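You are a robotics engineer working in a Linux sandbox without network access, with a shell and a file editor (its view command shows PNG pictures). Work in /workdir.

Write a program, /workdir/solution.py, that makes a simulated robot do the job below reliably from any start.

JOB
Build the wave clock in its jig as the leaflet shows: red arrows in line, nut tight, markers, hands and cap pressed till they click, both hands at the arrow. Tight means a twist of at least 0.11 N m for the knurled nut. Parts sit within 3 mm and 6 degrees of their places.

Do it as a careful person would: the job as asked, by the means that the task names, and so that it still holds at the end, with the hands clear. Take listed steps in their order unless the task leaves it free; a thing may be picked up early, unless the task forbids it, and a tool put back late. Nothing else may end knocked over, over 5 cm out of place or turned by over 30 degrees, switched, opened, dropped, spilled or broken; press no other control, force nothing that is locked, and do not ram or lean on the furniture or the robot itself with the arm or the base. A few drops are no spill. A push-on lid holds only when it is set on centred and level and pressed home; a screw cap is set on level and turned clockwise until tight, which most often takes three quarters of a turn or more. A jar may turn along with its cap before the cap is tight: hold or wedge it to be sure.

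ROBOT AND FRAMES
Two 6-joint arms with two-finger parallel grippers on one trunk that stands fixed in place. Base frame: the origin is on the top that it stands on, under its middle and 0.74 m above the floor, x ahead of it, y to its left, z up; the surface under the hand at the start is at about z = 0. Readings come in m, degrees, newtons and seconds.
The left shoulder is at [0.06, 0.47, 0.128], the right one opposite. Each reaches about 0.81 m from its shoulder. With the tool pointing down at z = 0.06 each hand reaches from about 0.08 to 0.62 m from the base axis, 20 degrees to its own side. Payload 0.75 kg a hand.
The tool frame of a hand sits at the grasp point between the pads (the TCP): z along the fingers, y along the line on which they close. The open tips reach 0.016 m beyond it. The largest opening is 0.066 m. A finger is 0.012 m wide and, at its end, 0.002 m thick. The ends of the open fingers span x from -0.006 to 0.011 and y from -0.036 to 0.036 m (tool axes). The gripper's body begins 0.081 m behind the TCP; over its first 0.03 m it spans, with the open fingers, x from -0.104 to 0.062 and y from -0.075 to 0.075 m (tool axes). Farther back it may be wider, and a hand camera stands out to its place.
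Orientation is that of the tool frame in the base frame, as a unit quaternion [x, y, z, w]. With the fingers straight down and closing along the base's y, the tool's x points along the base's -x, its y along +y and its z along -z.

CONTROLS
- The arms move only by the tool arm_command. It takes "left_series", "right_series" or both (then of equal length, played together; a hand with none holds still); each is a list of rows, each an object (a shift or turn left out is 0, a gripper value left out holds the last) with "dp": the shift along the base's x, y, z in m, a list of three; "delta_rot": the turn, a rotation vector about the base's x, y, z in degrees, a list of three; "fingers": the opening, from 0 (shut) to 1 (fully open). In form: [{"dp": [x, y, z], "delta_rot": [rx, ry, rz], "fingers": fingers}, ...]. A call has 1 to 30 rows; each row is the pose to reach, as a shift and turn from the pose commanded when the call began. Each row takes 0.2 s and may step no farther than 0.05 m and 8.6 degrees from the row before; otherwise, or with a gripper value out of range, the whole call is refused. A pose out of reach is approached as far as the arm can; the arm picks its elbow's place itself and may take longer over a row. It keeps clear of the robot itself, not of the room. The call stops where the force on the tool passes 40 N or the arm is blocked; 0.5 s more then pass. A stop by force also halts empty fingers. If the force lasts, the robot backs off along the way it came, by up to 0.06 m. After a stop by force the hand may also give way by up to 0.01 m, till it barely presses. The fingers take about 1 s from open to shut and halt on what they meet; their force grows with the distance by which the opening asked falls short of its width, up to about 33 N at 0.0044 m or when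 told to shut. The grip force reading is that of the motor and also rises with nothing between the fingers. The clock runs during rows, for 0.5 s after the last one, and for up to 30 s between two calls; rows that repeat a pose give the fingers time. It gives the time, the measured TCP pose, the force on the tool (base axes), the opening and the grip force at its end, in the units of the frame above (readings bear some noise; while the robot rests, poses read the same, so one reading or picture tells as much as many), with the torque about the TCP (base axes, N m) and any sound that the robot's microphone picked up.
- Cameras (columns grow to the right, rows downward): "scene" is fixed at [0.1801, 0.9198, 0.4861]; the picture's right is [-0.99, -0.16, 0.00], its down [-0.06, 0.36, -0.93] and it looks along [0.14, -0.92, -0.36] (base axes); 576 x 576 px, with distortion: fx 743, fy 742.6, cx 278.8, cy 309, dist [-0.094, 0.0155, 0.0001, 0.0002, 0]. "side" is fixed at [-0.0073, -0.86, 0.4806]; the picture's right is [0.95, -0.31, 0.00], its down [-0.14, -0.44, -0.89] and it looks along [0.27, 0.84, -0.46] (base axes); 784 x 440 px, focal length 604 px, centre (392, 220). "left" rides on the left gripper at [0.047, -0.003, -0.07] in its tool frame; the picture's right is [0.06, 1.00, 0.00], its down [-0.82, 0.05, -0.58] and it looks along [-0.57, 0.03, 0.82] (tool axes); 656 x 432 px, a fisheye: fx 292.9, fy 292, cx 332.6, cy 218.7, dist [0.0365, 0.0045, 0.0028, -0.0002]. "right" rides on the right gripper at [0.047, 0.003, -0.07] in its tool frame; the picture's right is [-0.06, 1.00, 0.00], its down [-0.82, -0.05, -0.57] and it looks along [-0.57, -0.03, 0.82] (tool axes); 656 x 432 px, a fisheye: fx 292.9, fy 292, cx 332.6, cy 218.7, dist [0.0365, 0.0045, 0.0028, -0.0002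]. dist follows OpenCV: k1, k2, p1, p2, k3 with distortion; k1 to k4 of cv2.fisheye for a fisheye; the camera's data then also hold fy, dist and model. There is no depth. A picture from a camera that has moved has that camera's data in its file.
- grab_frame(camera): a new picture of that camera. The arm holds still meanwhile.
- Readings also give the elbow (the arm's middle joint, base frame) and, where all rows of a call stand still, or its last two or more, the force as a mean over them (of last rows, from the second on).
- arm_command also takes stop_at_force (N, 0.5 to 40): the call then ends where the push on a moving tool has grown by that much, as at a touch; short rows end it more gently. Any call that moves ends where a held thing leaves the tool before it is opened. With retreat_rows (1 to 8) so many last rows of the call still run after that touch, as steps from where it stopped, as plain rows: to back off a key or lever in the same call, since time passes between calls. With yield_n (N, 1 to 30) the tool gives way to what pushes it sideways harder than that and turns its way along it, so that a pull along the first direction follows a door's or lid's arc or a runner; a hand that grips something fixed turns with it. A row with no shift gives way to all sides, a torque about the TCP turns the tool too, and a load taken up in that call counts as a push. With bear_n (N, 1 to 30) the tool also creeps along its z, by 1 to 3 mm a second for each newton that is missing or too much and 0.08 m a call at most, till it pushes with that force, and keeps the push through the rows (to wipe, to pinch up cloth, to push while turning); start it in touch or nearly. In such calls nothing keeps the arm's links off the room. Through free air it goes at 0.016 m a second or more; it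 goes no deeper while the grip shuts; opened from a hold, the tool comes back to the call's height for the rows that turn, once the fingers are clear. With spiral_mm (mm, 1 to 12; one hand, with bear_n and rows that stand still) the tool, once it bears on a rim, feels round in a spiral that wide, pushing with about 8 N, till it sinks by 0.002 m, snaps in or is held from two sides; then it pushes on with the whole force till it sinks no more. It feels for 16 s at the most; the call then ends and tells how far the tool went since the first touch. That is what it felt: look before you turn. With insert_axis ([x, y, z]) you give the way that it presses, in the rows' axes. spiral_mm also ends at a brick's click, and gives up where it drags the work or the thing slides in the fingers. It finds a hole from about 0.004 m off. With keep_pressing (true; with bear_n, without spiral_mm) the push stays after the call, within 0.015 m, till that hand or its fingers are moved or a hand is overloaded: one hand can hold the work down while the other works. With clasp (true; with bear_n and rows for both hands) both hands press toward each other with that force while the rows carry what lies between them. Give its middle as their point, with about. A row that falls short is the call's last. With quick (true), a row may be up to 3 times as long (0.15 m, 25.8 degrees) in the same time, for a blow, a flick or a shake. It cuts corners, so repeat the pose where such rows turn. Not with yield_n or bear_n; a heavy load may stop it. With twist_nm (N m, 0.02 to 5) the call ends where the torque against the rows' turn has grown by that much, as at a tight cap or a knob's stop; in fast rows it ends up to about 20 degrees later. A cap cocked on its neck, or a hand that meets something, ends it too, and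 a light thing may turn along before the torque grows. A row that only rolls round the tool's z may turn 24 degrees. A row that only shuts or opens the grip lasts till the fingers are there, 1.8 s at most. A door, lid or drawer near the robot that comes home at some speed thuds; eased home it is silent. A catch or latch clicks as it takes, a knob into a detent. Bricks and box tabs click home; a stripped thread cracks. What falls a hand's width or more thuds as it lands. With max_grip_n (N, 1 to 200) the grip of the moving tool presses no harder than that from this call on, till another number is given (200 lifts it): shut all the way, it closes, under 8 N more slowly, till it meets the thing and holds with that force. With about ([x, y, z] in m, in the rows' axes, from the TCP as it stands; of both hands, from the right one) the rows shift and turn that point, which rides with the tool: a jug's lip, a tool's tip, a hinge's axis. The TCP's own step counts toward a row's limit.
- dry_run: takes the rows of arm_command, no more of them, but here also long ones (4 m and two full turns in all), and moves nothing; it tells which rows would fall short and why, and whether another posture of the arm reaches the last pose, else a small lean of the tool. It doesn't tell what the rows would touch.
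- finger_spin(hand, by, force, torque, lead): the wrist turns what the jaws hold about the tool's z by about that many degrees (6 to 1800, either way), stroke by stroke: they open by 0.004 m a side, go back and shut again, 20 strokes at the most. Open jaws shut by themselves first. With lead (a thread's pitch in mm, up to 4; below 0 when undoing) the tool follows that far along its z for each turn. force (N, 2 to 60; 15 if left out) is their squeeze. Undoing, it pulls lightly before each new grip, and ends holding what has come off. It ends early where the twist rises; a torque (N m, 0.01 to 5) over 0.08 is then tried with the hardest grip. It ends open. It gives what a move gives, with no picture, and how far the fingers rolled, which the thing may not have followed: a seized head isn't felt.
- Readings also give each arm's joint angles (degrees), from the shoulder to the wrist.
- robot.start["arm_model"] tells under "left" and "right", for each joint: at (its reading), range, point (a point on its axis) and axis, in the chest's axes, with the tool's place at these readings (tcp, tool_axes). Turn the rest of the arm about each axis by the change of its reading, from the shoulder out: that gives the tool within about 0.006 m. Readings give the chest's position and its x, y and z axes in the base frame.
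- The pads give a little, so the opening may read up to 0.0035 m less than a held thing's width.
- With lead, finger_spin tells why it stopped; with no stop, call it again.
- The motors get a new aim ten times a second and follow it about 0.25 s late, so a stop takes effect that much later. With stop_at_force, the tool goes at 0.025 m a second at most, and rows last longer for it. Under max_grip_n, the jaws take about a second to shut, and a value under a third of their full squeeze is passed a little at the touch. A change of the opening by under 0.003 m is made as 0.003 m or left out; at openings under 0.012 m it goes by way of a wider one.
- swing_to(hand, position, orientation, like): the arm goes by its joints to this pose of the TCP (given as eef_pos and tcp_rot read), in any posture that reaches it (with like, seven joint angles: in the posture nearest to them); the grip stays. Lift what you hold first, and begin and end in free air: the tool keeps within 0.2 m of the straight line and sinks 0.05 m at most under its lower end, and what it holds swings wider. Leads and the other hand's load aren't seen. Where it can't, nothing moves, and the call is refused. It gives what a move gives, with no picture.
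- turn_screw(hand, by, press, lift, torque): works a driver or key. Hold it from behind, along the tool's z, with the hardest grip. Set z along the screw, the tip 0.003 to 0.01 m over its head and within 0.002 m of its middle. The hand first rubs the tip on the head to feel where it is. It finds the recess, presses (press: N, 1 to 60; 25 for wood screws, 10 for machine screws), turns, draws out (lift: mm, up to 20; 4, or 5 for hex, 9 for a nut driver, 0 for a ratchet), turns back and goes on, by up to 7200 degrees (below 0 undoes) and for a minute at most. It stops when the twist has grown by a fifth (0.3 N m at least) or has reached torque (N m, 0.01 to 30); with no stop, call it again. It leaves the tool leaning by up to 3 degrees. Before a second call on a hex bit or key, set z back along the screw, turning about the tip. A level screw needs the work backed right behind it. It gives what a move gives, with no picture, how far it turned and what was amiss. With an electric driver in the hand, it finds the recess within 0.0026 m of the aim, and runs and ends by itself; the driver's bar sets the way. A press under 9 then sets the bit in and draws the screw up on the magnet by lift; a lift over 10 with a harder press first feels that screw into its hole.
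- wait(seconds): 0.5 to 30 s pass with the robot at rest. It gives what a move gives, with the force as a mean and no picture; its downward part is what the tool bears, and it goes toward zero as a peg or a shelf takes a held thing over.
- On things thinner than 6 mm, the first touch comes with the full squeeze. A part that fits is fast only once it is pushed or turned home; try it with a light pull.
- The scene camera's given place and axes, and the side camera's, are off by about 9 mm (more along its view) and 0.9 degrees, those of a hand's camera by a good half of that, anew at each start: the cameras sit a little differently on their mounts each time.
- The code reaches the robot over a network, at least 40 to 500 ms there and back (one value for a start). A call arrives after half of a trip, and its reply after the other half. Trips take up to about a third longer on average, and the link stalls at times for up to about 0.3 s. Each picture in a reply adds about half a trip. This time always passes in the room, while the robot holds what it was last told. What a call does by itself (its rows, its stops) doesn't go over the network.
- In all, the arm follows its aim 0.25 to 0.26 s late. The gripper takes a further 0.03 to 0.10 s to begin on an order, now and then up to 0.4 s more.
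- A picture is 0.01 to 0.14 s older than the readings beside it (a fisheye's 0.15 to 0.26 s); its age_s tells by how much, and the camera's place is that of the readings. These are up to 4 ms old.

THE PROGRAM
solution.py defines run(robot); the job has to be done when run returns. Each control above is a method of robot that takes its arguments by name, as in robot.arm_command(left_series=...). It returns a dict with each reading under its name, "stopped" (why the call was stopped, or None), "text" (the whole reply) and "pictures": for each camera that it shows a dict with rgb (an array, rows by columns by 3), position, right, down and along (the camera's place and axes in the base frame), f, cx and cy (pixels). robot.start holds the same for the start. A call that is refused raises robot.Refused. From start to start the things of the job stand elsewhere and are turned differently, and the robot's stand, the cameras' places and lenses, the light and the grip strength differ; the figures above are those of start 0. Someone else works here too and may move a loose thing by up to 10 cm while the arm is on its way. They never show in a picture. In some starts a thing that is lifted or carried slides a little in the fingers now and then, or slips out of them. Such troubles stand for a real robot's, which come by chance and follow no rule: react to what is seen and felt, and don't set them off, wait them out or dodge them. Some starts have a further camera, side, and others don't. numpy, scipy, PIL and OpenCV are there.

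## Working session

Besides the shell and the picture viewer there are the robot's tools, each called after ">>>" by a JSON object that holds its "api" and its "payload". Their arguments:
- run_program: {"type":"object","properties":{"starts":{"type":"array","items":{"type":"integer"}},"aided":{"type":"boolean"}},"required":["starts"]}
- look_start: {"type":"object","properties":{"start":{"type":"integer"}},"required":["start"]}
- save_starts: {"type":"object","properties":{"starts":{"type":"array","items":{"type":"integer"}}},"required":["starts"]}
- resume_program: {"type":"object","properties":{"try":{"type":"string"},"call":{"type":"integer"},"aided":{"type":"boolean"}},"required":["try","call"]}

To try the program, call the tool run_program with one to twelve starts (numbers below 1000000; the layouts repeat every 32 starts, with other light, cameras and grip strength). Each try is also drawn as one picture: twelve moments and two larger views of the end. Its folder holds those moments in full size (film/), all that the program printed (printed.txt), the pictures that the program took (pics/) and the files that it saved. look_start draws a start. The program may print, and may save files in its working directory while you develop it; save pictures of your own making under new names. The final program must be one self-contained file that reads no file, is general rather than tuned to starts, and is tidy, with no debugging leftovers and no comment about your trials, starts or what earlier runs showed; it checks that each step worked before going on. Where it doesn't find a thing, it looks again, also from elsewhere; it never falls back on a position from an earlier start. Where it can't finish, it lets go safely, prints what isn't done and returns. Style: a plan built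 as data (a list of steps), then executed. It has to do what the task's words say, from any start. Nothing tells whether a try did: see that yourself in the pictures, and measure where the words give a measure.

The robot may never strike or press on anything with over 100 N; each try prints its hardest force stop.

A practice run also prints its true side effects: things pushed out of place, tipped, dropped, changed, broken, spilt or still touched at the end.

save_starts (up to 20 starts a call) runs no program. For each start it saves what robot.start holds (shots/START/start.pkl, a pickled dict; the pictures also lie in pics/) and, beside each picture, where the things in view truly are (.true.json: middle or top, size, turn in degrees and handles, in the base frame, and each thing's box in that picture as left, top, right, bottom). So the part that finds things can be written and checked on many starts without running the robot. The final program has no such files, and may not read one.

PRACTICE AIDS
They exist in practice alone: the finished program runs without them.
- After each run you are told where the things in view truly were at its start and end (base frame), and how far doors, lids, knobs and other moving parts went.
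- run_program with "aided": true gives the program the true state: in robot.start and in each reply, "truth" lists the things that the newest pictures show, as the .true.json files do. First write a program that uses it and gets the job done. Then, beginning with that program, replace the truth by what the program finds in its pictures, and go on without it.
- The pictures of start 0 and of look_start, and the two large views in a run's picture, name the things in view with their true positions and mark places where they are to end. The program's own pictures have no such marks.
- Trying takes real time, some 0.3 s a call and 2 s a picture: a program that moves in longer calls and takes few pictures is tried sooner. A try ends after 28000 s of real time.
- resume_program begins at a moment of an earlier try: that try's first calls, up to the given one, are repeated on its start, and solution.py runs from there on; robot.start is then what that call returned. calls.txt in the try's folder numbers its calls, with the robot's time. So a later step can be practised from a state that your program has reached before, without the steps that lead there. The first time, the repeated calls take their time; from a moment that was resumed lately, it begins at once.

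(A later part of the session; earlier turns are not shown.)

```bash
cd /workdir; ls; wc src/*.py; cat build.sh; cat dev/ed.py
```

```text
build.sh
dev
mont.py
pics
runs
shots
solution.py
src
start0
tmp
   149    652   4921 src/a_geometry.py
   241   1361  10762 src/b_camera.py
   134    728   6895 src/c_calibration.py
   152   1054   8226 src/d_landmarks.py
   182   1179   9716 src/e_arm.py
   137    905   7056 src/f_parts.py
    60    424   3130 src/g_room.py
   218   1393  12113 src/h_bench.py
   184   1398  11368 src/i_stock.py
   348   2316  18744 src/j_handling.py
   516   3230  28450 src/k_job.py
  2321  14640 121381 total
cat /workdir/src/[a-z]_*.py > /workdir/dev/lib.py
def sub(f,a,b,n=1):
    s=open(f'/workdir/src/{f}.py').read(); assert s.count(a)>=1,(f,a); assert n==0 or s.count(a)==n,(f,a,s.count(a)); open(f'/workdir/src/{f}.py','w').write(s.replace(a,b))
def redef(f,name,new,indent='    '):
    """replace a whole def (with its decorators)"""
    import re
    s=open(f'/workdir/src/{f}.py').read()
    m=list(re.finditer(rf'^(?:{indent}@\w+\n)?{indent}def {name}\(.*\n(?:(?:{indent}    .*)?\n)*',s,re.M)); assert len(m)==1,(name,len(m))
    m=m[0]; old=m.group(0); tail=old[len(old.rstrip('\n')):]
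    open(f'/workdir/src/{f}.py','w').write(s[:m.start()]+(new.strip('\n')+tail if new else '')+s[m.end():])
```

```bash
cd /workdir; cat src/j_handling.py
```

```text
# ---------------------------------------------------------------- taking and carrying parts

DEPTHS = (0.006, 0.0045, 0.0035, 0.0025, 0.0015, 0.0005, -0.0005)
# The room that a hand should keep at its sides and below it: what is wished for first, what just suffices last.
MARGINS = ((0.003, 0.0009), (0.0007, 0.0009), (0.0007, -0.0001))
SPINS = [level([0, 0, 0], yaw) for yaw in range(0, 360, 15)]


def hold(kind, pitch, depth, yaw=0.0):
    """A part's pose in the tool's frame when the fingertips reach depth beyond its middle."""
    R = attitude(yaw, pitch)
    return Pose(Z * kind.height / 2 - R @ [PAD_MIDDLE, 0, TIP - depth], R).inverse()


def grip_yaws(kind, final):
    """From which sides a part may be gripped. A clock hand's blade is kept off the fingers, and for fitting also square to them."""
    if kind in HANDS:
        return (0, 180) if final else (*range(-45, 46, 15), *range(135, 226, 15))
    return (0, 90, 180, 270) if kind is MOVEMENT else (0,)


def spun(kind, pose):
    """The poses that are all the same to a part."""
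    return [pose] if kind in POINTED else [pose @ spin for spin in SPINS]


def opening_for(kind):
    return min(FULL_OPENING, kind.width + 0.013)


def strain(arm, tool, most_lean=46.0):
    """How awkward a pose near a surface is for an arm; infinite if it will not do."""
    lean = np.degrees(np.arccos(np.clip(-tool.R[2, 2], -1, 1)))
    q = arm.joints(tool) if lean < most_lean and abs(tool.R[2, 1]) < 0.12 else None
    if not in_range(q) or q[2] < 42 or max(abs(q[3]), abs(q[5])) > 150:
        return np.inf
    return (lean / 20) ** 2 + (max(0, 68 - q[2]) / 14) ** 2 + (q[3] / 60) ** 2 + (max(0, 40 - abs(q[4])) / 12) ** 2 + (q[5] / 100) ** 2


@dataclass
class Load:
    """What a hand holds: the part, its pose in the tool's frame, its goal in the frame of the place named base, and the tool's pose when it took it."""
    part: Part
    held: Pose
    base: str
    goal: Pose
    final: bool = True
    origin: Pose = None
    setbacks: int = 0

    def points(self):
        return self.held(np.vstack([solid[::len(solid) // 16 + 1] for solid in self.part.kind.solids]))


class Handler(Stock):
    """Takes parts from wherever they lie and brings them to where they are wanted."""

    def fits_in(self, tool, opening, solids, aside, below):
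        """Whether the hand keeps these margins from the solids."""
        points = hand_points(opening)
        return gap(solids, tool.shifted(Z * aside)(points), 0.04 * (TIP - points[:, 2])) > aside + below

    def deepest_grips(self, arm, ranked, grip, solids, aside, below):
        """For each depth of grip, the least awkward of the ranked poses of a part at which the hand fits in, open and shut."""
        kind, best = grip.args[0], {}
        depths = [depth for depth in DEPTHS[::-1] if depth + kind.height / 2 > 0.0009]
        for cost, pose in ranked:
            if self.headroom(arm, pose @ grip(0.003).inverse()) < 0.012:
                continue
            for depth in (depth for depth in depths if depth not in best):
                tool = pose @ grip(depth).inverse()
                if not self.fits_in(tool, opening_for(kind), solids, aside, below) or not self.fits_in(tool, kind.width - 0.002, solids, 0.0007, below):
                    break
                best[depth] = cost, pose
            if len(best) == len(depths) or (best and cost > min(best.values(), key=lambda pair: pair[0])[0] + 1.5):
                break
        return best

    def plan_move(self, part, base, goals, final=True, taken_as=None):
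        """The arm, its pose at the part and the load with which a loose part is best taken to one of the goals; None if there is no way."""
        kind, place = part.kind, self.places[base]
        solids, options = self.solids([part]) + part.solids()[1:], []
        fitting_lean = 11 if kind in HANDS else 31
        for arm, pitch, yaw in itertools.product(self.arms.values(), range(-180, 180, 5), grip_yaws(kind, final)):
            tool, ends = hold(kind, pitch, 0.003, yaw).inverse(), []
            for poses, most_lean in ((spun(kind, taken_as or part.pose), 57), ((place @ goal for goal in goals), fitting_lean if final else 57)):
                costs = ((strain(arm, pose @ tool, most_lean), pose) for pose in poses)
                ends.append(sorted((pair for pair in costs if pair[0] < np.inf), key=lambda pair: pair[0]))
                if not ends[-1]:
                    break
            else:
                options.append((ends[0][0][0] + ends[1][0][0], arm, partial(hold, kind, pitch, yaw=yaw), ends))
        options.sort(key=lambda option: option[0])
        for margins in MARGINS:
            best = (np.inf, None)
            for bound, arm, grip, (sources, targets) in options:
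                if bound >= best[0] or (best[1] and bound > options[0][0] + 4):
                    break
                takes = self.deepest_grips(arm, sources, grip, solids, *margins)
                for depth, (cost, goal) in (self.deepest_grips(arm, targets, grip, solids, *margins) if takes else {}).items():
                    cost += takes[depth][0] + (DEPTHS[0] - depth) / 0.0012 if depth in takes else np.inf
                    if cost < best[0]:
                        best = cost, (arm, takes[depth][1] @ grip(depth).inverse(), Load(part, grip(depth), base, place.inverse() @ goal, final))
            if best[1]:
                return best[1]
        return None

    def nearest_arm(self, point):
        return min(self.arms.values(), key=lambda arm: norm(point - SHOULDER[arm.side]) - 0.1 * (arm is self.right))

    def close_views(self, point, distance=0.15, arm=None):
        return list(self.looks(arm or self.nearest_arm(point), point, distance, 2, CLOSE_VIEWS, 20))

    def inspect(self, part):
        """Looks closely at a loose part and at what lies round it; tells whether it is still there, and searches nearby if not."""
        middle = part.middle
        pictures = self.close_views(middle, 0.19 if part.kind in POINTED else 0.15)
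        for name in BOARDS:
            if self.on_board(name, middle) and not self.refit(name, pictures):
                self.find_again(name)
        self.take_stock(pictures, middle, 0.055)
        if self.missing(part.kind):
            self.take_stock(list(self.looks(self.nearest_arm(middle), middle, 0.27, 4, WIDE_VIEWS, 8)), middle, 0.14)
        return part in self.parts

    def locate(self, kind, near):
        """A loose part of this kind, freshly inspected; the bench is searched if none is known."""
        for _ in range(KIT[kind] + 2):
            if not self.loose(kind):
                self.survey([kind])
            if not self.loose(kind):
                break
            part = min(self.loose(kind), key=lambda part: norm(part.middle - near))
            if self.inspect(part):
                return part
        raise Setback(f'no {kind.name} was found')

    def refit(self, name, pictures):
        """Brings a landmark's place up to date with pictures; tells whether they show it."""
        old, shape = self.places[name], SHAPES[name]
        if name == 'dial':
            taken = {hour: part for hour in HOURS for part in self.parts if norm(old(dial_hole(hour)) - part.pose.p) < 0.012}
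            marked = [hour for hour, part in taken.items() if part.fitted and part.kind is SMALL]
            shape = partial(shape, hours=[hour for hour in HOURS if hour not in taken], centre=False, marked=marked)
        best = None
        for yaw in (0, 3, -3, 6, -6, 9, -9):
            fit = fit_shape(shape, old.turned(Z * yaw), (2, 2, 0.3, 0.1, 0.1, 1.5), list(map(self.view, pictures)))
            if best is None or fit.support > best.support + 0.15:
                best = fit
            if best.support > 0.6:
                break
        if best.support < 0.4 or best.count < 25:
            return False
        self.shift(name, level([*best.pose.p[:2], old.p[2]], best.pose.yaw))
        return True

    def find_again(self, name):
        """Searches for a landmark that has been moved."""
        self.shift(name, self.find_landmark(name)[0])
        self.refit(name, self.close_views(self.places[name].p, 0.2))

    def shift(self, name, pose):
        """Puts a landmark, and what it carries, at a new pose."""
        change, self.places[name] = pose @ self.places[name].inverse(), pose
        if name == self.clock_base:
            for part in self.parts:
                part.pose = change @ part.pose if part.fitted else part.pose

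    def take(self, arm, tool, load):
        """Picks up a part with the tool at the given pose, as corrected by a last look."""
        part, kind = load.part, load.part.kind
        self.travel(arm, tool.shifted(Z * 0.02), opening=opening_for(kind), rest=STILL)
        swivel = 2 if kind in POINTED or 10 < part.pose.tilt < 170 else 0.01
        starts = [part.pose.shifted(by) for by in (0 * X, *0.003 * heading(np.arange(0, 360, 90.0)))]
        views = [self.view(arm.look())]
        fit = best_fit(kind, starts, (2, 2, 0.01, 0.01, 0.01, swivel), views, 0.003)
        if fit.support > 0.45:
            tool, part.pose = fit.pose @ part.pose.inverse() @ tool, fit.pose
        elif likeness(kind, part.pose, views) < 0.25:
            raise Setback(f'the {kind.name} is no longer where it was seen')
        arm.settle(tool.shifted(Z * 0.02), 0.001, 0.002)
        arm.go(tool, step=0.007)
        arm.settle(tool, 0.001, 0.0008, 3)
        if (tool(PINCH) - part.pose.p)[2] > max(0, kind.height - 0.0025):
            arm.go(tool.shifted(-Z * 0.001), free=False)
        self.parts.remove(part)
        if not self.grip(arm, kind, 0.0 if load.final else 0.006):
            self.let_go(arm)
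            raise Setback(f'the {kind.name} was not gripped')
        load.held.p += (arm.pose.inverse() @ tool @ load.held).p * [1, 0, 1] - load.held.p * [1, 0, 1]
        arm.load, load.origin = load, tool
        arm.go(tool.shifted(Z * 0.02), step=0.008)

    def grip(self, arm, kind, askew):
        """Shuts the fingers, anew if they stay wider than the part by more than askew; tells whether they hold it."""
        for _ in range(3):
            arm.fingers(0, 6, max_grip_n=6 if kind is RUBBER else 200)
            if arm.width < kind.width + askew:
                return arm.width > kind.width - 0.005
            arm.fingers(min(FULL_OPENING, arm.width + 0.005), 4)
        return False

    def let_go(self, arm, rise=0.025):
        """Opens the fingers, a little at first, and lifts them clear."""
        width = arm.load.part.kind.width if arm.load else arm.width
        arm.fingers(min(FULL_OPENING, width + 0.003), 2)
        arm.fingers(min(FULL_OPENING, width + 0.011), 2)
        arm.load = None
        arm.go(arm.pose.shifted(Z * rise), step=0.009, free=False)

    def check_grip(self, arm):
        kind = arm.load.part.kind
        if arm.width < kind.width - 0.005:
            arm.load = None
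            raise Setback(f'the {kind.name} has slipped out of the fingers')

    def measure_load(self, arm, picture):
        """Finds how the part sits between the fingers; it may have slid or turned. Tells whether the picture shows it."""
        load, kind = arm.load, arm.load.part.kind
        self.check_grip(arm)
        up = unit(load.held.R[:, 2] * [1, 0, 1])
        frame = Pose(load.held.p, np.column_stack([np.cross(Y, up), Y, up]))
        views = [(picture, self.cal.camera(picture).at(frame.inverse() @ self.cal.mount(arm.side)))]
        start, down = frame.inverse() @ load.held, -(arm.pose.R @ frame.R)[2]
        sigma = (0.4, 0.3, 4, 0.3, 0.4 if kind is MOVEMENT else 1.5, 5 if kind in HANDS else 0.3)
        starts = [start.shifted(down * slide).turned(Z * yaw) for slide in (0, 0.0035, 0.007, -0.0035, -0.007) for yaw in ((0, 5, -5, 10, -10) if kind in HANDS else (0,))]
        fit = best_fit(kind, starts, sigma, views, 0.003)
        if fit.support > 0.4:
            load.held = frame @ fit.pose
        return fit.support > 0.4

    def aim(self, arm):
        """The tool pose that puts the load at its goal."""
        return self.places[arm.load.base] @ arm.load.goal @ arm.load.held.inverse()

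    def deliver(self, arm, above):
        """Brings the load over its goal, where both are measured once more; gives the tool pose that puts it there."""
        self.travel(arm, self.aim(arm).shifted(Z * above), rest=STILL)
        picture = arm.look()
        self.measure_load(arm, picture)
        if arm.load.base in SHAPES:
            self.refit(arm.load.base, [picture])
        return self.aim(arm)

    def set_down(self, arm):
        """Leaves the load at its goal as a loose part."""
        part, tool = arm.load.part, self.deliver(arm, 0.02)
        arm.settle(tool.shifted(Z * 0.007), 0.0007 if arm.load.base == 'rack' else 0.003, 0.0015)
        arm.lower(tool, 0.002)
        part.pose = self.places[arm.load.base] @ arm.load.goal
        self.let_go(arm)
        self.parts.append(part)

    def occupied(self, without):
        """What a part that is laid on the table has to keep clear of."""
        return self.solids([without])[1:] + self.tall_solids() + [pillar(self.places['jig'].p, 2 * DIAL_RADIUS + 0.02, 0.06), pillar([0, 0, 0], 0.17, 1)]

    def free_spots(self, without):
        """Bare places on the table that both arms reach."""
        spots = np.array([[x, y, 0] for x in np.arange(0.04, 0.46, 0.015) for y in np.arange(-0.24, 0.25, 0.015)])
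        room = np.min([solid.distance(spots + Z * 0.004) for solid in self.occupied(without)], axis=0)
        merit = 4 * np.minimum(room, 0.045) - np.maximum(0.55, np.max([norm((spots - SHOULDER[side])[:, :2]) for side in SIDES], axis=0))
        for _ in range(3):
            spot = spots[merit.argmax()]
            merit[norm(spots - spot) < 0.04] = -9
            yield spot

    def staging_goals(self, part):
        """Where a part can be put so that it is easier to fit, best first: upright in the rack or on the table, else less tipped than it is."""
        kind, rack, tilt = part.kind, self.places['rack'], part.pose.tilt
        if kind is SMALL and (tilt > 10 or norm((part.middle - self.places['jig'].p)[:2]) < JIG_RADIUS + 0.04):
            room = {tuple(hole): min(0.06, *(norm(other.middle - rack(hole)) for other in self.parts)) for hole in RACK_HOLES}
            yield 'rack', [Pose(hole + Z * 0.0015) @ spin for hole in sorted(room, key=room.get)[-4:] if room[hole] > 0.02 for spin in SPINS]
        spots, occupied, corners = list(self.free_spots(part)), self.occupied(part), np.vstack(kind.solids)
        for wanted in {LARGE: (0, 44, 90, 108), SMALL: (0, 90, 108)}.get(kind, (0,)):
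            for spot in spots if wanted < tilt + 10 else ():
                goals = [kind.resting(spot + Z * 0.0003, spin.R @ turn(Y * wanted * sign)) for spin in SPINS for sign in {1, -1 if wanted else 1}]
                yield 'table', [goal for goal in goals if gap(occupied, goal(corners)) > 0.008]

    def restage(self, part):
        """Puts a part where it is easier to fit. One that cannot be taken across its axis is at least moved, taken like a ball."""
        ways = [(base, goals, None) for base, goals in self.staging_goals(part)]
        if part.pose.tilt > 10 and part.kind not in POINTED:
            ball = level(part.middle - Z * part.kind.height / 2)
            lift = ball.p[2] - self.floor(ball.p) + 0.001
            ways += [('table', spun(part.kind, level(spot + Z * lift)), ball) for spot in self.free_spots(part)]
        for base, goals, taken_as in ways:
            move = self.plan_move(part, base, goals, False, taken_as)
            if move:
                self.take(*move)
                return self.set_down(move[0])
        raise Setback(f'the {part.kind.name} lies where no hand can take it')

    def fetch(self, kind, base, goal):
        """The arm that holds a part of this kind such that it can be brought to the goal."""
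        for arm in self.arms.values():
            if arm.load and arm.load.final:
                return arm
            if arm.load:
                self.set_down(arm)
        part = self.locate(kind, self.places[base](goal.p))
        for _ in range(4):
            move = self.plan_move(part, base, spun(kind, goal))
            if move:
                self.take(*move)
                return move[0]
            self.restage(part)
            part = self.locate(kind, part.middle)
        raise Setback(f'no hand can bring the {kind.name} to its place')

    def tips_on(self, point, opening, without=()):
        """The arm and the tool pose with which the fingertips best rest on a point from above."""
        solids, options = self.solids(without), []
        for arm, pitch, yaw in itertools.product((arm for arm in self.arms.values() if not arm.load), range(0, 31, 6), range(0, 360, 15)):
            R = attitude(yaw, pitch)
            tool = Pose(point - R @ [0.0086 if pitch else 0.0036, 0, TIP], R)
            options.append((strain(arm, tool) + norm(arm.pose.p - tool.p) * 10 + norm(turn_of(arm.pose.R @ R.T)) / 40, arm, tool))
        for cost, arm, tool in sorted(options, key=lambda option: option[0]):
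            if cost < np.inf and self.fits_in(tool.shifted(Z * 0.002), opening, solids, 0, 0.0009) and self.headroom(arm, tool) > 0.012:
                return arm, tool
        raise Setback(f'no hand can press on {point.round(3)}')

    def bear(self, arm, tool, at, forces, lowest):
        """Pushes down with one force after the other, until something snaps home or the tool has sunk to the lowest height."""
        clicks = sum(self.clicks)
        for force in forces:
            arm.push(tool, force * np.array([0.5, 0.7, 0.85, 1, 1, 1]), at)
            if sum(self.clicks) > clicks or arm.cut_short or arm.pose.p[2] < lowest:
                return

    def press(self, point, opening, forces, above=0.012, without=()):
        """Presses down on a point with the fingertips and lifts them off again; gives how much higher they came to rest."""
        arm, tool = self.tips_on(point, opening, without)
        over, at = tool.shifted(Z * above), tool.inverse()(point)
        if norm(arm.pose.p - over.p) < 0.03 and norm(turn_of(arm.pose.R @ over.R.T)) < 10:
            arm.go(over, step=0.015)
        else:
            self.travel(arm, over)
        arm.fingers(opening, 4, max_grip_n=200)
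        arm.settle(over, 0.001, 0.003)
        arm.go(tool.shifted(Z * 0.001), step=0.006, free=False)
        self.bear(arm, tool, at, forces, tool.p[2] - 0.004)
        height, here = arm.pose.p[2] - tool.p[2], Pose([*arm.pose.p[:2], tool.p[2]], tool.R)
        arm.push(here, (4, 0), at)
        arm.go(here.shifted(Z * above), step=0.01, free=False)
        return height
```

```bash
cd /workdir; cat src/k_job.py
```

```text
# ---------------------------------------------------------------- the job

MOVEMENT_TOP, SHOULDER_TOP, PIN_TOP = (POCKET_FLOOR + z for z in (0.016, 0.032, 0.0545))
FACE = POST_TOP + DIAL_THICKNESS
DIAL = Kind('dial', 'steel', DIAL_THICKNESS, DIAL_THICKNESS, [drum(2000 * DIAL_RADIUS, -6, 0)[k::4] for k in range(4)])
DIAL_LEAN = 6.5
# The dial's rim is gripped at one of so many places, a notch apart.
NOTCHES, NOTCH = 72, 5.0
PRESSES = (12, 20, 26, 31)
NUT_SEAT, NUT_TWIST = FACE + BRASS.height, 0.22
# For the parts that click on to the shaft: the heights at which they may first catch, meet their own spindle and are home.
SPINDLES = {HOUR: (0.0795, 0.0715, 0.0637), MINUTE: (PIN_TOP, 0.0795, 0.0722), CAP: (PIN_TOP, PIN_TOP, 0.0801)}
MARKER_ORDER = (12, 3, 6, 9, 1, 2, 4, 5, 7, 8, 10, 11)
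ATTEMPTS = 6


def drawn_back(tool):
    return tool.shifted(-0.048 * unit(tool.R[:, 2] * [1, 1, 0]))


class Job(Handler):
    """The leaflet's steps. Each raises Setback unless it has seen or felt that it worked."""
    clock_base = 'jig'

    def fitted(self, kind):
        return next(part for part in self.parts if part.kind is kind and part.fitted)

    def on_shaft(self, z):
        """The pose on the shaft at a height, facing the arrows."""
        base, jig = self.places[self.clock_base], self.places['jig']
        return level([*(base if self.clock_base == 'dial' else self.fitted(MOVEMENT).pose).p[:2], z], jig.yaw + wrap(base.yaw - jig.yaw) / 2)

    def fetch_for_shaft(self, kind, z):
        return self.fetch(kind, self.clock_base, self.places[self.clock_base].inverse() @ self.on_shaft(z))

    def record(self, part, pose):
        part.pose, part.fitted = pose, True
        self.parts.append(part)

    def take_in_bench(self):
        self.survey(KIT, self.scenes())
        for picture in self.cal.pictures:
            picture.forget()

    def fit_movement(self):
        """Dips one corner into the pocket, slides it against the walls and lays the movement flat."""
        arm = self.fetch(MOVEMENT, 'jig', level(Z * (POCKET_FLOOR + 0.0015)))
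        self.deliver(arm, 0.025)
        part, held, seat = arm.load.part, arm.load.held, self.places['jig'] @ level(Z * POCKET_FLOOR)
        corner = np.array([-0.028, -0.028 * SENSE[arm.side], 0])
        inward = seat.R @ unit(-corner)

        def tool(tipped, inset):
            return seat.turned(np.cross(inward, Z) * 5.5 * tipped, seat(corner)).shifted(inward * inset + Z * 0.0005) @ held.inverse()

        for _ in range(3):
            arm.settle(tool(1, 0.004).shifted(Z * 0.011), 0.0008, 0.003)
            arm.go(tool(1, 0.004), step=0.003, free=False)
            arm.follow([arm.yielding(tool(1, 0.004 - 0.0065 * k), -k * (inward + Z), held(corner)) for k in (0.25, 0.5, 0.75, 1, 1)], free=False)
            arm.follow([arm.yielding(tool(1 - k, -0.002), -0.6 * inward - (1 + 3 * k) * Z, held.p) for k in (0.2, 0.4, 0.6, 0.8, 1, 1)], free=False)
            if (arm.pose @ held).p[2] < POCKET_FLOOR + 0.004:
                break
            arm.go(arm.pose.shifted(Z * 0.012), step=0.006, free=False)
            self.deliver(arm, 0.025)
            held, seat = arm.load.held, self.places['jig'] @ level(Z * POCKET_FLOOR)
        else:
            raise Setback('the movement does not go into the pocket')
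        arm.go(arm.pose, free=False)
        self.let_go(arm, 0.04)
        part.pose = seat
        self.parts.append(part)
        views = list(map(self.view, self.close_views(seat(Z * 0.02), 0.18, arm)))
        fits = [fit_part(SHAFT, seat.shifted(Z * lift), (2, 2, 3, 3, 3, 0.01), views) for lift in (0, 0.005)]
        part.pose = max(fits, key=lambda fit: fit.count).pose
        if max(fit.support for fit in fits) < 0.5 or abs(part.pose.p[2] - POCKET_FLOOR) > 0.002 or part.pose.tilt > 2.5:
            raise Setback('the movement does not lie flat in the pocket')
        part.pose, part.fitted = fit_part(SHAFT, level([*part.pose.p[:2], POCKET_FLOOR], seat.yaw), (1, 1, 0.5, 0.01, 0.01, 0.01), views, 0.002).pose, True

    def thread(self, kind, z):
        """Lowers a part over the shaft to the height z and lets go of it there."""
        arm = self.fetch_for_shaft(kind, z)
        part, tool = arm.load.part, self.deliver(arm, PIN_TOP + 0.014 - z)
        arm.settle(tool.shifted(Z * (PIN_TOP + 0.005 - z)), 0.0006, 0.0015)
        arm.go(tool.shifted(Z * 0.004), step=0.005, free=False)
        arm.lower(tool, 0.004)
        self.check_grip(arm)
        if arm.pose.p[2] - tool.p[2] > 0.004:
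            raise Setback(f'the {kind.name} does not go over the shaft')
        self.let_go(arm, 0.015)
        self.record(part, self.on_shaft(z))

    def tamp(self, kind, seat):
        """Presses a washer down round the shaft, which also tells how high it sits."""
        washer = self.fitted(kind)
        washer.pose = self.on_shaft(seat)
        if self.press(washer.pose(Z * kind.height), 0.013, [4], 0.014, [self.fitted(MOVEMENT)]) > 0.003:
            raise Setback(f'the {kind.name} does not sit on its seat')

    def clear_jig(self):
        """Takes away the loose parts that the dial would cover."""
        jig = self.places['jig'].p
        self.take_stock(list(self.looks(self.right, jig, 0.24, 4 if any(map(self.missing, KIT)) else 2, VIEWS, 20)), jig, DIAL_RADIUS + 0.04)
        for _ in range(10):
            for arm in self.arms.values():
                if arm.load:
                    self.set_down(arm)
            covered = [part for part in self.loose() if norm((part.middle - jig)[:2]) < DIAL_RADIUS + 0.025]
            if not covered:
                return
            if self.inspect(covered[0]):
                self.restage(covered[0])
        raise Setback('the jig could not be cleared')

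    def dial_over_seat(self, held, height):
        """The left tool's pose that holds the dial at a height over its seat, its far side leaning down."""
        tool = self.on_shaft(FACE) @ held.inverse()
        return tool.turned(np.cross(Z, unit(tool.R[:, 2])) * DIAL_LEAN, self.on_shaft(FACE).p).shifted(Z * height)

    def dial_carry(self, tool, held):
        """The tool poses that carry the dial from its stand to above its seat."""
        start, end = tool.shifted(Z * 0.08) @ held, self.dial_over_seat(held, 0.06) @ held
        return [start.towards(end, part) @ held.inverse() for part in (0, 0.25, 0.5, 0.75, 1)]

    def room_along(self, poses, low):
        """How much room the open left hand has on its way through these poses. Nearness to a joint's end or to the arm's own foot counts too."""
        arm, hand = self.left, hand_points(FULL_OPENING)
        if not all(map(arm.reaches, poses)):
            return -1.0
        q = np.array([arm.joints(pose) for pose in poses])
        if np.abs(np.diff(q, axis=0)).max() > 55:
            return -1.0
        room = min((q[:, 2].min() - 30) / 1000, (np.abs(q[:, 4]).min() - 10) / 700, (JOINT_RANGE[:, 1] - q).min() / 400, (q - JOINT_RANGE[:, 0]).min() / 400)
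        for pose, joints in zip(poses, q):
            if room > 0:
                tool, points, _ = forward('left', joints)
                from_foot = norm((np.vstack([points[3], tool(hand)]) - SHOULDER['left'])[:, :2])
                room = min(room, from_foot[0] - 0.153, from_foot.min() - 0.133, self.headroom(arm, pose) - 0.008,
                           gap(low, pose(hand)), gap(low, *limb_balls(self.cal, 'left', joints)))
        return room

    def rim_grips(self):
        """For each way of pinching the dial's rim, and notch by notch round it: the left tool's pose, the dial's pose in it, and the room here and at the jig."""
        dial, low = self.places['dial'], self.solids(['dial'])[1:]
        for skew, roll in itertools.product((0, 15, -15, 30, -30, 45, -45), (90, -90)):
            first = Pose(dial.p + 0.092 * X + Z * 0.0205, attitude(180 + skew, 80, roll))
            tools = [first.turned(Z * NOTCH * k, dial.p) for k in range(NOTCHES)]
            helds = [tool.inverse() @ dial.shifted(Z * 0.0235).turned(unit(np.cross(Z, tool.R[:, 2])) * 10, tool.p) for tool in tools]
            ends = [self.dial_over_seat(held, 0.011) for held in helds]
            here = [self.room_along([tool, drawn_back(tool)], [solid for solid in low if solid is not self.stand]) for tool in tools]
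            there = [self.room_along([end, drawn_back(end)], low) for end in ends]
            yield tools, helds, np.minimum(here, 0.016) - abs(skew) / 15000, np.minimum(there, 0.016) - abs(skew) / 15000

    def best_carry(self, grips, notches):
        """The room, the tool's pose and the dial's pose in it for the best way to the jig once the dial has been turned by so many notches."""
        low, rim, best = self.solids(['dial'])[1:], np.vstack(DIAL.solids), (0.0, None, None)
        options = [(min(here[k], there[(k - notches) % NOTCHES]), tools[k], helds[(k - notches) % NOTCHES]) for tools, helds, here, there in grips for k in range(NOTCHES)]
        for room, tool, held in sorted(options, key=lambda option: -option[0]):
            if room <= best[0]:
                break
            poses = self.dial_carry(tool, held)
            room = min(room, self.room_along(poses, low), *(gap(self.tall_solids(), (pose @ held)(rim)) for pose in poses))
            if room > best[0]:
                best = room, tool, held
        return best

    def plan_dial_move(self):
        """The left tool's pose at the dial's rim, the dial's pose in it, and by how much to turn the dial where it lies; 0 if it can go to the jig as it is."""
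        grips, best, wanted = list(self.rim_grips()), (-1.0, None), 0
        for notches in sorted(range(-NOTCHES // 2, NOTCHES // 2), key=abs):
            toll = 0.003 * bool(notches) + 0.0002 * abs(notches)
            if 0.012 - toll > best[0]:
                room, tool, held = self.best_carry(grips, notches)
                if tool and min(room, 0.012) - toll > best[0]:
                    best, wanted = (min(room, 0.012) - toll, (tool, held, 0)), notches
        if wanted:
            best = (0.0, None)
            for (tools, helds, here, _), k, count in itertools.product(grips, range(NOTCHES), range(1, abs(wanted) + 1)):
                room = here.take(k + np.sign(wanted) * np.arange(count + 1), mode='wrap').min()
                if room > 0 and min(room, 0.012) * count ** 0.5 > best[0]:
                    best = min(room, 0.012) * count ** 0.5, (tools[k], helds[k], np.sign(wanted) * count * NOTCH)
        if not best[1]:
            raise Setback('the left hand finds no way to take the dial to the jig')
        return best[1]

    def pinch_dial(self, tool, held):
        """Slides the open left hand over the dial's rim and shuts it, which lifts that side."""
        arm, dial = self.left, self.places['dial']
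        self.travel(arm, drawn_back(tool).shifted(Z * 0.03), opening=FULL_OPENING, rest=STILL)
        seen = fit_shape(dial_shape, dial, (2, 2, 0.3, 0.1, 0.1, 1.5), [self.view(arm.look())])
        if seen.support < 0.25 or norm(seen.pose.p - dial.p) > 0.006:
            raise Setback('the dial is no longer where it was seen')
        arm.settle(drawn_back(tool), 0.001, 0.0015)
        arm.go(tool, step=0.01, free=False)
        arm.fingers(0, 8, max_grip_n=200)
        if not 0.003 < arm.width < 0.009:
            self.release_dial(dial)
            raise Setback('the dial was not gripped')
        arm.load, arm.doubt = Load(Part(DIAL, self.places.pop('dial')), held, 'jig', Pose(), origin=tool), 1.0

    def take_dial(self):
        """Takes the dial to above the jig. Where the wrist cannot turn it far enough on the way, it is first turned on its stand."""
        arm = self.left
        for _ in range(6):
            if not self.refit('dial', self.close_views(self.places['dial'].p, 0.2, arm)):
                self.find_again('dial')
            dial, (tool, held, angle) = self.places['dial'], self.plan_dial_move()
            self.pinch_dial(tool, held)
            if not angle:
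                return arm.go(*self.dial_carry(tool, held), step=0.02)
            arc = [tool.turned(Z * angle * part, dial.p) for part in (0, 0.5, 1)]
            try:
                arm.go(*(pose.shifted(Z * 0.02) for pose in arc), step=0.01)
                arm.settle(arc[-1].shifted(Z * 0.02), 0.0015, 0.003)
                arm.go(arc[-1], step=0.005, free=False)
            finally:
                self.release_dial(level(dial.p, (arm.pose @ held).yaw))
        raise Setback('the dial could not be turned on its stand')

    def release_dial(self, pose):
        """Lowers the dial's near rim on the opening finger, so that it comes to lie at the pose, and draws the hand back."""
        arm = self.left
        for opening in (0.012, 0.024, 0.038, 0.052, FULL_OPENING):
            arm.fingers(opening, 2)
        arm.load, self.places['dial'] = None, pose
        arm.go(drawn_back(arm.pose), step=0.01, free=False)

    def sight_dial(self, starts, pictures, reach):
        """The dial's pose, level or not, as the pictures show it near the first of these poses that fits."""
        shape, views = partial(dial_shape, centre=False), list(map(self.view, pictures))
        for start in starts:
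            fit = fit_shape(shape, fit_shape(shape, start, (6, 6, 6, 3, 3, 4), views, reach).pose, (2, 2, 2, 1, 1, 3), views, 0.004)
            if fit.support > 0.5:
                return fit.pose
        raise Setback('the dial is not where it should be')

    def lay_dial(self):
        """The left hand holds the dial by its rim; the right camera guides it over the shaft and on to the posts."""
        left, right, load = self.left, self.right, self.left.load
        left.settle(self.dial_over_seat(load.held, 0.06), 0.003, 0.003)
        self.check_grip(left)
        in_the_way = [pillar(centre - Z * 0.08, 0.12, 0.16) for centre in (*limb_balls(self.cal, 'left', left.q)[0], left.pose(-Z * 0.06))]
        viewpoints = self.viewpoints(right, self.on_shaft(PIN_TOP).p, 0.21, [(pitch, roll, 0) for pitch in (0, 12, -12, 24) for roll in (0, 60, -60)])
        viewpoint = next((pose for pose in viewpoints if gap(in_the_way, pose(hand_points(FULL_OPENING))) > 0.01 and pose.p[2] > 0.16), None)
        if viewpoint is None:
            raise Setback('the right camera cannot watch the dial')
        right.go(right.pose.shifted(Z * max(0, viewpoint.p[2] - right.pose.p[2])), viewpoint, rest=STILL)
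        for height, within in ((0.06, 0.01), (0.042, 0.001), (0.0165, 0.0005)):
            for _ in range(6):
                left.go(self.dial_over_seat(load.held, height), step=0.007, rest=STILL, free=height > 0.02)
                swivels = [(left.pose @ load.held).turned(Z * angle, left.pose(PINCH)) for angle in (0, 7, -7, 14, -14, 21, -21, 28, -28)]
                seen = self.sight_dial(swivels, [right.look()], 0.012 if height > 0.05 else 0.004)
                load.held = left.pose.inverse() @ seen
                if norm((seen(-Z * 0.003) - self.on_shaft(0).p)[:2]) < within:
                    break
        left.go(self.dial_over_seat(load.held, 0.0095), step=0.003, rest=STILL, free=False)
        self.release_dial(self.on_shaft(FACE))
        self.travel(left, REST['left'], alone=False)

    def dial_is_home(self):
        """Looks whether the dial lies flat on the posts, over the shaft, with its arrow in line."""
        seat = self.on_shaft(FACE)
        if self.left.load or norm(self.places['dial'].p - seat.p) > 0.05:
            return False
        seen = self.sight_dial([seat.turned(Z * yaw) for yaw in (0, 6, -6, 12, -12)], self.close_views(seat.p, 0.2, self.right), 0.008)
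        self.places['dial'] = level([*seen.p[:2], FACE], seen.yaw)
        return abs(seen.p[2] - FACE) < 0.002 and seen.tilt < 1.5 and abs(wrap(seen.yaw - seat.yaw)) < 3

    def fit_dial(self):
        if not self.left.load and 'dial' not in self.places:
            raise Setback('the dial has been dropped')
        if not self.dial_is_home():
            if not self.left.load:
                self.take_dial()
            self.lay_dial()
            if not self.dial_is_home():
                raise Setback('the dial does not lie right on its posts')
        self.clock_base = 'dial'
        self.fitted(MOVEMENT).pose = self.on_shaft(POCKET_FLOOR)

    def see(self, kind, seat, arm=None):
        """How a part that should have this pose on the dial shows in close views."""
        pictures = self.close_views(seat.p, 0.17 if kind in POINTED else 0.15, arm)
        self.refit('dial', pictures)
        starts = [seat.shifted(Z * lift).turned(Z * yaw) for lift in (-0.003, 0, 0.003, 0.007) for yaw in ((0, 7, -7, 15, -15) if kind in POINTED else (0,))]
        return best_fit(kind, starts, (1.5, 1.5, 3, 1, 1, 4 if kind in POINTED else 0.01), list(map(self.view, pictures)))

    def nut_holds(self, arm):
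        """Turns the gripped nut on by small steps; tells whether it took the full twist twice running."""
        twists = []
        while len(twists) < 3 or (len(twists) < 12 and max(twists[-2:]) > 0.08):
            arm.send([arm.command.turned(arm.command.R[:, 2] * roll, arm.command(PINCH)) for roll in (1.5, 3, 3, 3, 3)])
            twists.append(arm.twist)
            if len(twists) > 1 and min(twists[-2:]) > NUT_TWIST:
                return True
        return False

    def tighten_nut(self):
        """Runs the nut down stroke by stroke, bearing on it so that the clock stays still, until it takes the twist."""
        nut, arm = self.fitted(NUT), self.left
        nut.pose = level(self.see(NUT, nut.pose, arm).pose.p)
        yaw, opening = bearing(nut.pose.p - SHOULDER['left']), opening_for(NUT)

        def tool(roll, push=0):
            R = attitude(yaw, 0, roll)
            return arm.yielding(Pose([*nut.pose.p[:2], max(nut.pose.p[2] + 0.0015, NUT_SEAT + 0.0022)] - R @ PINCH, R), -Z * push, PINCH)

        for _ in range(24):
            if norm(arm.pose(PINCH) - nut.pose.p) > 0.02:
                self.travel(arm, tool(-120).shifted(Z * 0.03), opening=opening)
                arm.settle(tool(-120).shifted(Z * 0.012), 0.001, 0.002)
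            arm.go(tool(-120), step=0.005)
            arm.settle(tool(-120), 0.001, 0.001, 4)
            arm.fingers(0, 4, max_grip_n=200)
            arm.follow([tool(-120, 6)], free=False)
            arm.follow([tool(roll, 6) for roll in np.linspace(-112, 88, 26)] + [tool(88, 4)], free=False, twist_nm=0.07)
            tight, width = (arm.cut_short or arm.twist > 0.1) and self.nut_holds(arm), arm.width
            arm.follow([arm.pose], opening, free=False)
            if abs(width - NUT.width) > 0.004:
                raise Setback('the fingers have lost the nut')
            nut.pose.p[2] = max(NUT_SEAT, nut.pose.p[2] - 0.00045)
            if tight:
                break
        else:
            raise Setback('the nut does not get tight')
        arm.go(arm.pose.shifted(Z * 0.035), step=0.01, free=False)
        nut.pose = self.on_shaft(NUT_SEAT)
        if self.see(NUT, nut.pose, arm).pose.p[2] > NUT_SEAT + 0.002:
            raise Setback('the nut is not down on its washer')
        self.check_arrows()

    def check_arrows(self):
        if abs(wrap(self.places['dial'].yaw - self.places['jig'].yaw)) > 5:
            raise Setback('the red arrows are not in line')

    def push_in(self, arm, clear, rim, entry):
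        """Lowers the load, feels for the way in and presses it home.

        Heights above its goal: at clear it is free, at rim it may first catch, and below entry it is in its seat.
        """
        load, tool, clicks = arm.load, self.aim(arm), sum(self.clicks)
        kind, at = load.part.kind, load.held.p

        def clicked():
            return sum(self.clicks) > clicks

        def miss():
            return (arm.pose @ load.held).p - (self.places[load.base] @ load.goal).p

        def centred(within=0.002):
            return norm(miss()[:2]) < within

        for _ in range(4):
            arm.settle(tool.shifted(Z * clear), 0.0004, 0.0012, 8)
            arm.go(tool.shifted(Z * (rim - 0.002)), step=0.0015 if kind.peg else 0.003, free=False)
            if miss()[2] < rim - 0.0015 or centred(0.0013):
                break
        if kind.peg:
            arm.push(tool.shifted(Z * (entry - 0.003)), (2, 4, 4, 4), at)
        for number in range(1 if kind.peg else 3):
            if clicked() or (miss()[2] < entry - 0.0015 and (kind.peg or number)) or (number and not centred()):
                break
            arm.send([arm.command] * 5, bear_n=10, spiral_mm=3 if kind.peg else 2, insert_axis=[0, 0, -1])
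        if not clicked():
            forces = PRESSES if miss()[2] < entry and centred() else PRESSES[:1]
            self.bear(arm, Pose([*arm.pose.p[:2], tool.p[2]], tool.R), at, forces, tool.p[2] - 0.0015)
            arm.push(Pose(arm.pose.p, tool.R), (8, 5, 3, 3), at)
        self.check_grip(arm)
        if not clicked():
            self.measure_load(arm, arm.look())
            if miss()[2] > entry - 0.001 or not centred():
                raise Setback(f'the {kind.name} does not find its way in')
        self.let_go(arm)
        self.record(load.part, self.places[load.base] @ load.goal)

    def press_home(self):
        """Presses on the push-fit parts with the fingertips, the latest first, until there has been a click for each.

        A part that neither clicks nor is felt at its proper height counts as loose again.
        """
        parts = [part for part in self.parts if part.fitted and part.kind in PUSH_FITS]
        for part in parts[::-1]:
            if sum(self.clicks) < len(parts) and (part.kind.peg or part is parts[-1]):
                height = self.press(part.pose(Z * part.kind.height), 0.008 * (part.kind in HANDS), PRESSES)
                if sum(self.clicks) < len(parts) and abs(height) > 0.0015:
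                    part.pose, part.fitted = part.pose.shifted(Z * max(height, 0)), False
                    raise Setback(f'the {part.kind.name} has not clicked home')
        if sum(self.clicks) < len(parts):
            print('All parts are felt to be home, though one was not heard to click.')
        self.clicks[:] = [len(parts)]

    def vacant(self, kind, seat):
        return not any(part.fitted and part.kind is kind and norm(part.pose.p - seat.p) < 0.01 for part in self.parts)

    def fit_markers(self, hours):
        """Sees to it that there is a marker clicked in at each of these hours."""
        for hour in hours:
            kind, seat = SMALL if hour % 3 else LARGE, level(dial_hole(hour))
            if self.vacant(kind, self.places['dial'] @ seat):
                arm = self.fetch(kind, 'dial', seat)
                self.deliver(arm, 0.02)
                self.push_in(arm, kind.peg + 0.0025, kind.peg, kind.peg)
        self.press_home()

    def fit_on_shaft(self, kind):
        """Presses a hand or the cap on to its spindle, and sees that it sits and points right."""
        rim, entry, seat = SPINDLES[kind]
        self.fit_markers(MARKER_ORDER)
        if self.vacant(kind, self.on_shaft(seat)):
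            arm = self.fetch_for_shaft(kind, seat)
            self.deliver(arm, PIN_TOP + 0.014 - seat)
            self.push_in(arm, PIN_TOP + 0.004 - seat, rim - seat, entry - seat)
        self.press_home()
        seen = self.see(kind, self.on_shaft(seat))
        if seen.support < 0.3 or norm(seen.pose.p - self.on_shaft(seat).p) > 0.004:
            raise Setback(f'the {kind.name} is not seen on the shaft')
        if kind in HANDS and abs(wrap(seen.pose.yaw - self.places['dial'].yaw)) > 6:
            raise Setback(f'the {kind.name} does not point at the arrow')

    def check_clock(self):
        """Looks the finished clock over."""
        pictures = list(self.looks(self.left, self.on_shaft(FACE).p, 0.22, 3, CLOSE_VIEWS, 20))
        if not self.refit('dial', pictures):
            raise Setback('the dial is not seen in its place')
        self.check_arrows()
        for part in (part for part in self.parts if part.kind in (MINUTE, CAP)):
            fit = fit_part(part.kind, part.pose, (1, 1, 1.5, 0.5, 0.5, 2), list(map(self.view, pictures)))
            if fit.support < 0.3 or norm(fit.pose.p - part.pose.p) > 0.003 or (part.kind is MINUTE and abs(wrap(fit.pose.yaw - self.places['dial'].yaw)) > 5):
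                raise Setback(f'the {part.kind.name} is not seen in its place')

    def back_off(self, arm):
        """Draws a hand away from what it may be touching; its load it keeps."""
        if arm.load and arm.width < arm.load.part.kind.width - 0.005:
            arm.load = None
        if gap(self.solids(), arm.pose(hand_points(arm.width))) < 0.02:
            if not arm.load:
                arm.fingers(min(FULL_OPENING, arm.width + 0.011))
            arm.go(drawn_back(arm.pose) if arm.pose.tilt < 115 and not arm.load else arm.pose.shifted(Z * 0.03), step=0.008, free=False)

    def recover(self):
        """After a setback, brings both hands clear, gives up a grip that keeps failing and looks for whatever has got lost."""
        for arm in self.arms.values():
            with suppress(Setback):
                self.back_off(arm)
            if arm.load and arm.load.part.kind is not DIAL:
                arm.load.setbacks += 1
                if arm.load.setbacks > 1:
                    self.put_back(arm)
        lost = list(filter(self.missing, KIT))
        if lost and self.parts and not any(arm.load for arm in self.arms.values()):
            self.survey(lost)

    def put_back(self, arm):
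        """Returns the load to where it was taken from."""
        part, origin = arm.load.part, arm.load.origin
        if part.kind is DIAL:
            arm.go(*self.dial_carry(origin, arm.load.held)[::-1], origin, step=0.015, free=False)
            self.release_dial(part.pose)
        else:
            self.travel(arm, origin.shifted(Z * 0.02))
            arm.settle(origin.shifted(Z * 0.008), 0.0007, 0.0015)
            arm.lower(origin, 0.002)
            self.let_go(arm)
            self.parts.append(part)

    def stand_down(self):
        """Lets go of everything and takes both arms away from the work."""
        for arm in sorted(self.arms.values(), key=lambda arm: bool(arm.load)):
            with suppress(Setback):
                self.back_off(arm)
                if arm.load:
                    self.put_back(arm)
                self.travel(arm, REST[arm.side], alone=False, opening=FULL_OPENING)

    def attempt(self, action):
        """Carries out one step, trying again after a setback; tells whether it worked."""
        for number in range(ATTEMPTS):
            try:
                if number:
                    self.recover()
                action()
                return True
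            except Setback as setback:
                print(f'Setback: {setback}.')
        return False

    def plan(self):
        """The steps, in the leaflet's order, each as a name and an action."""
        steps = [('cameras placed against the fingers', self.learn_fingers),
                 ('left arm calibrated', self.calibrate_left),
                 ('right arm calibrated', self.calibrate_right),
                 ('parts found', self.take_in_bench),
                 ('movement in the pocket', self.fit_movement),
                 ('rubber washer on the shaft', partial(self.thread, RUBBER, MOVEMENT_TOP + 0.006)),
                 ('rubber washer down', partial(self.tamp, RUBBER, MOVEMENT_TOP)),
                 ('room for the dial', self.clear_jig),
                 ('dial on the posts, arrows in line', self.fit_dial),
                 ('brass washer on the shaft', partial(self.thread, BRASS, FACE + 0.006)),
                 ('brass washer down', partial(self.tamp, BRASS, FACE)),
                 ('nut on the shaft', partial(self.thread, NUT, SHOULDER_TOP)),
                 ('nut tight', self.tighten_nut)]
        steps += [(f'marker clicked in at {hour}', partial(self.fit_markers, MARKER_ORDER[:k + 1])) for k, hour in enumerate(MARKER_ORDER)]
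        steps += [(f'{kind.name} clicked on', partial(self.fit_on_shaft, kind)) for kind in (HOUR, MINUTE, CAP)]
        return steps + [('clock looked over', self.check_clock)]


def run(robot):
    job = Job(robot)
    steps = job.plan()
    try:
        while steps and job.attempt(steps[0][1]):
            steps.pop(0)
    finally:
        job.stand_down()
    print('Not done: ' + '; '.join(name for name, _ in steps) + '.' if steps else 'The clock is built.')
```

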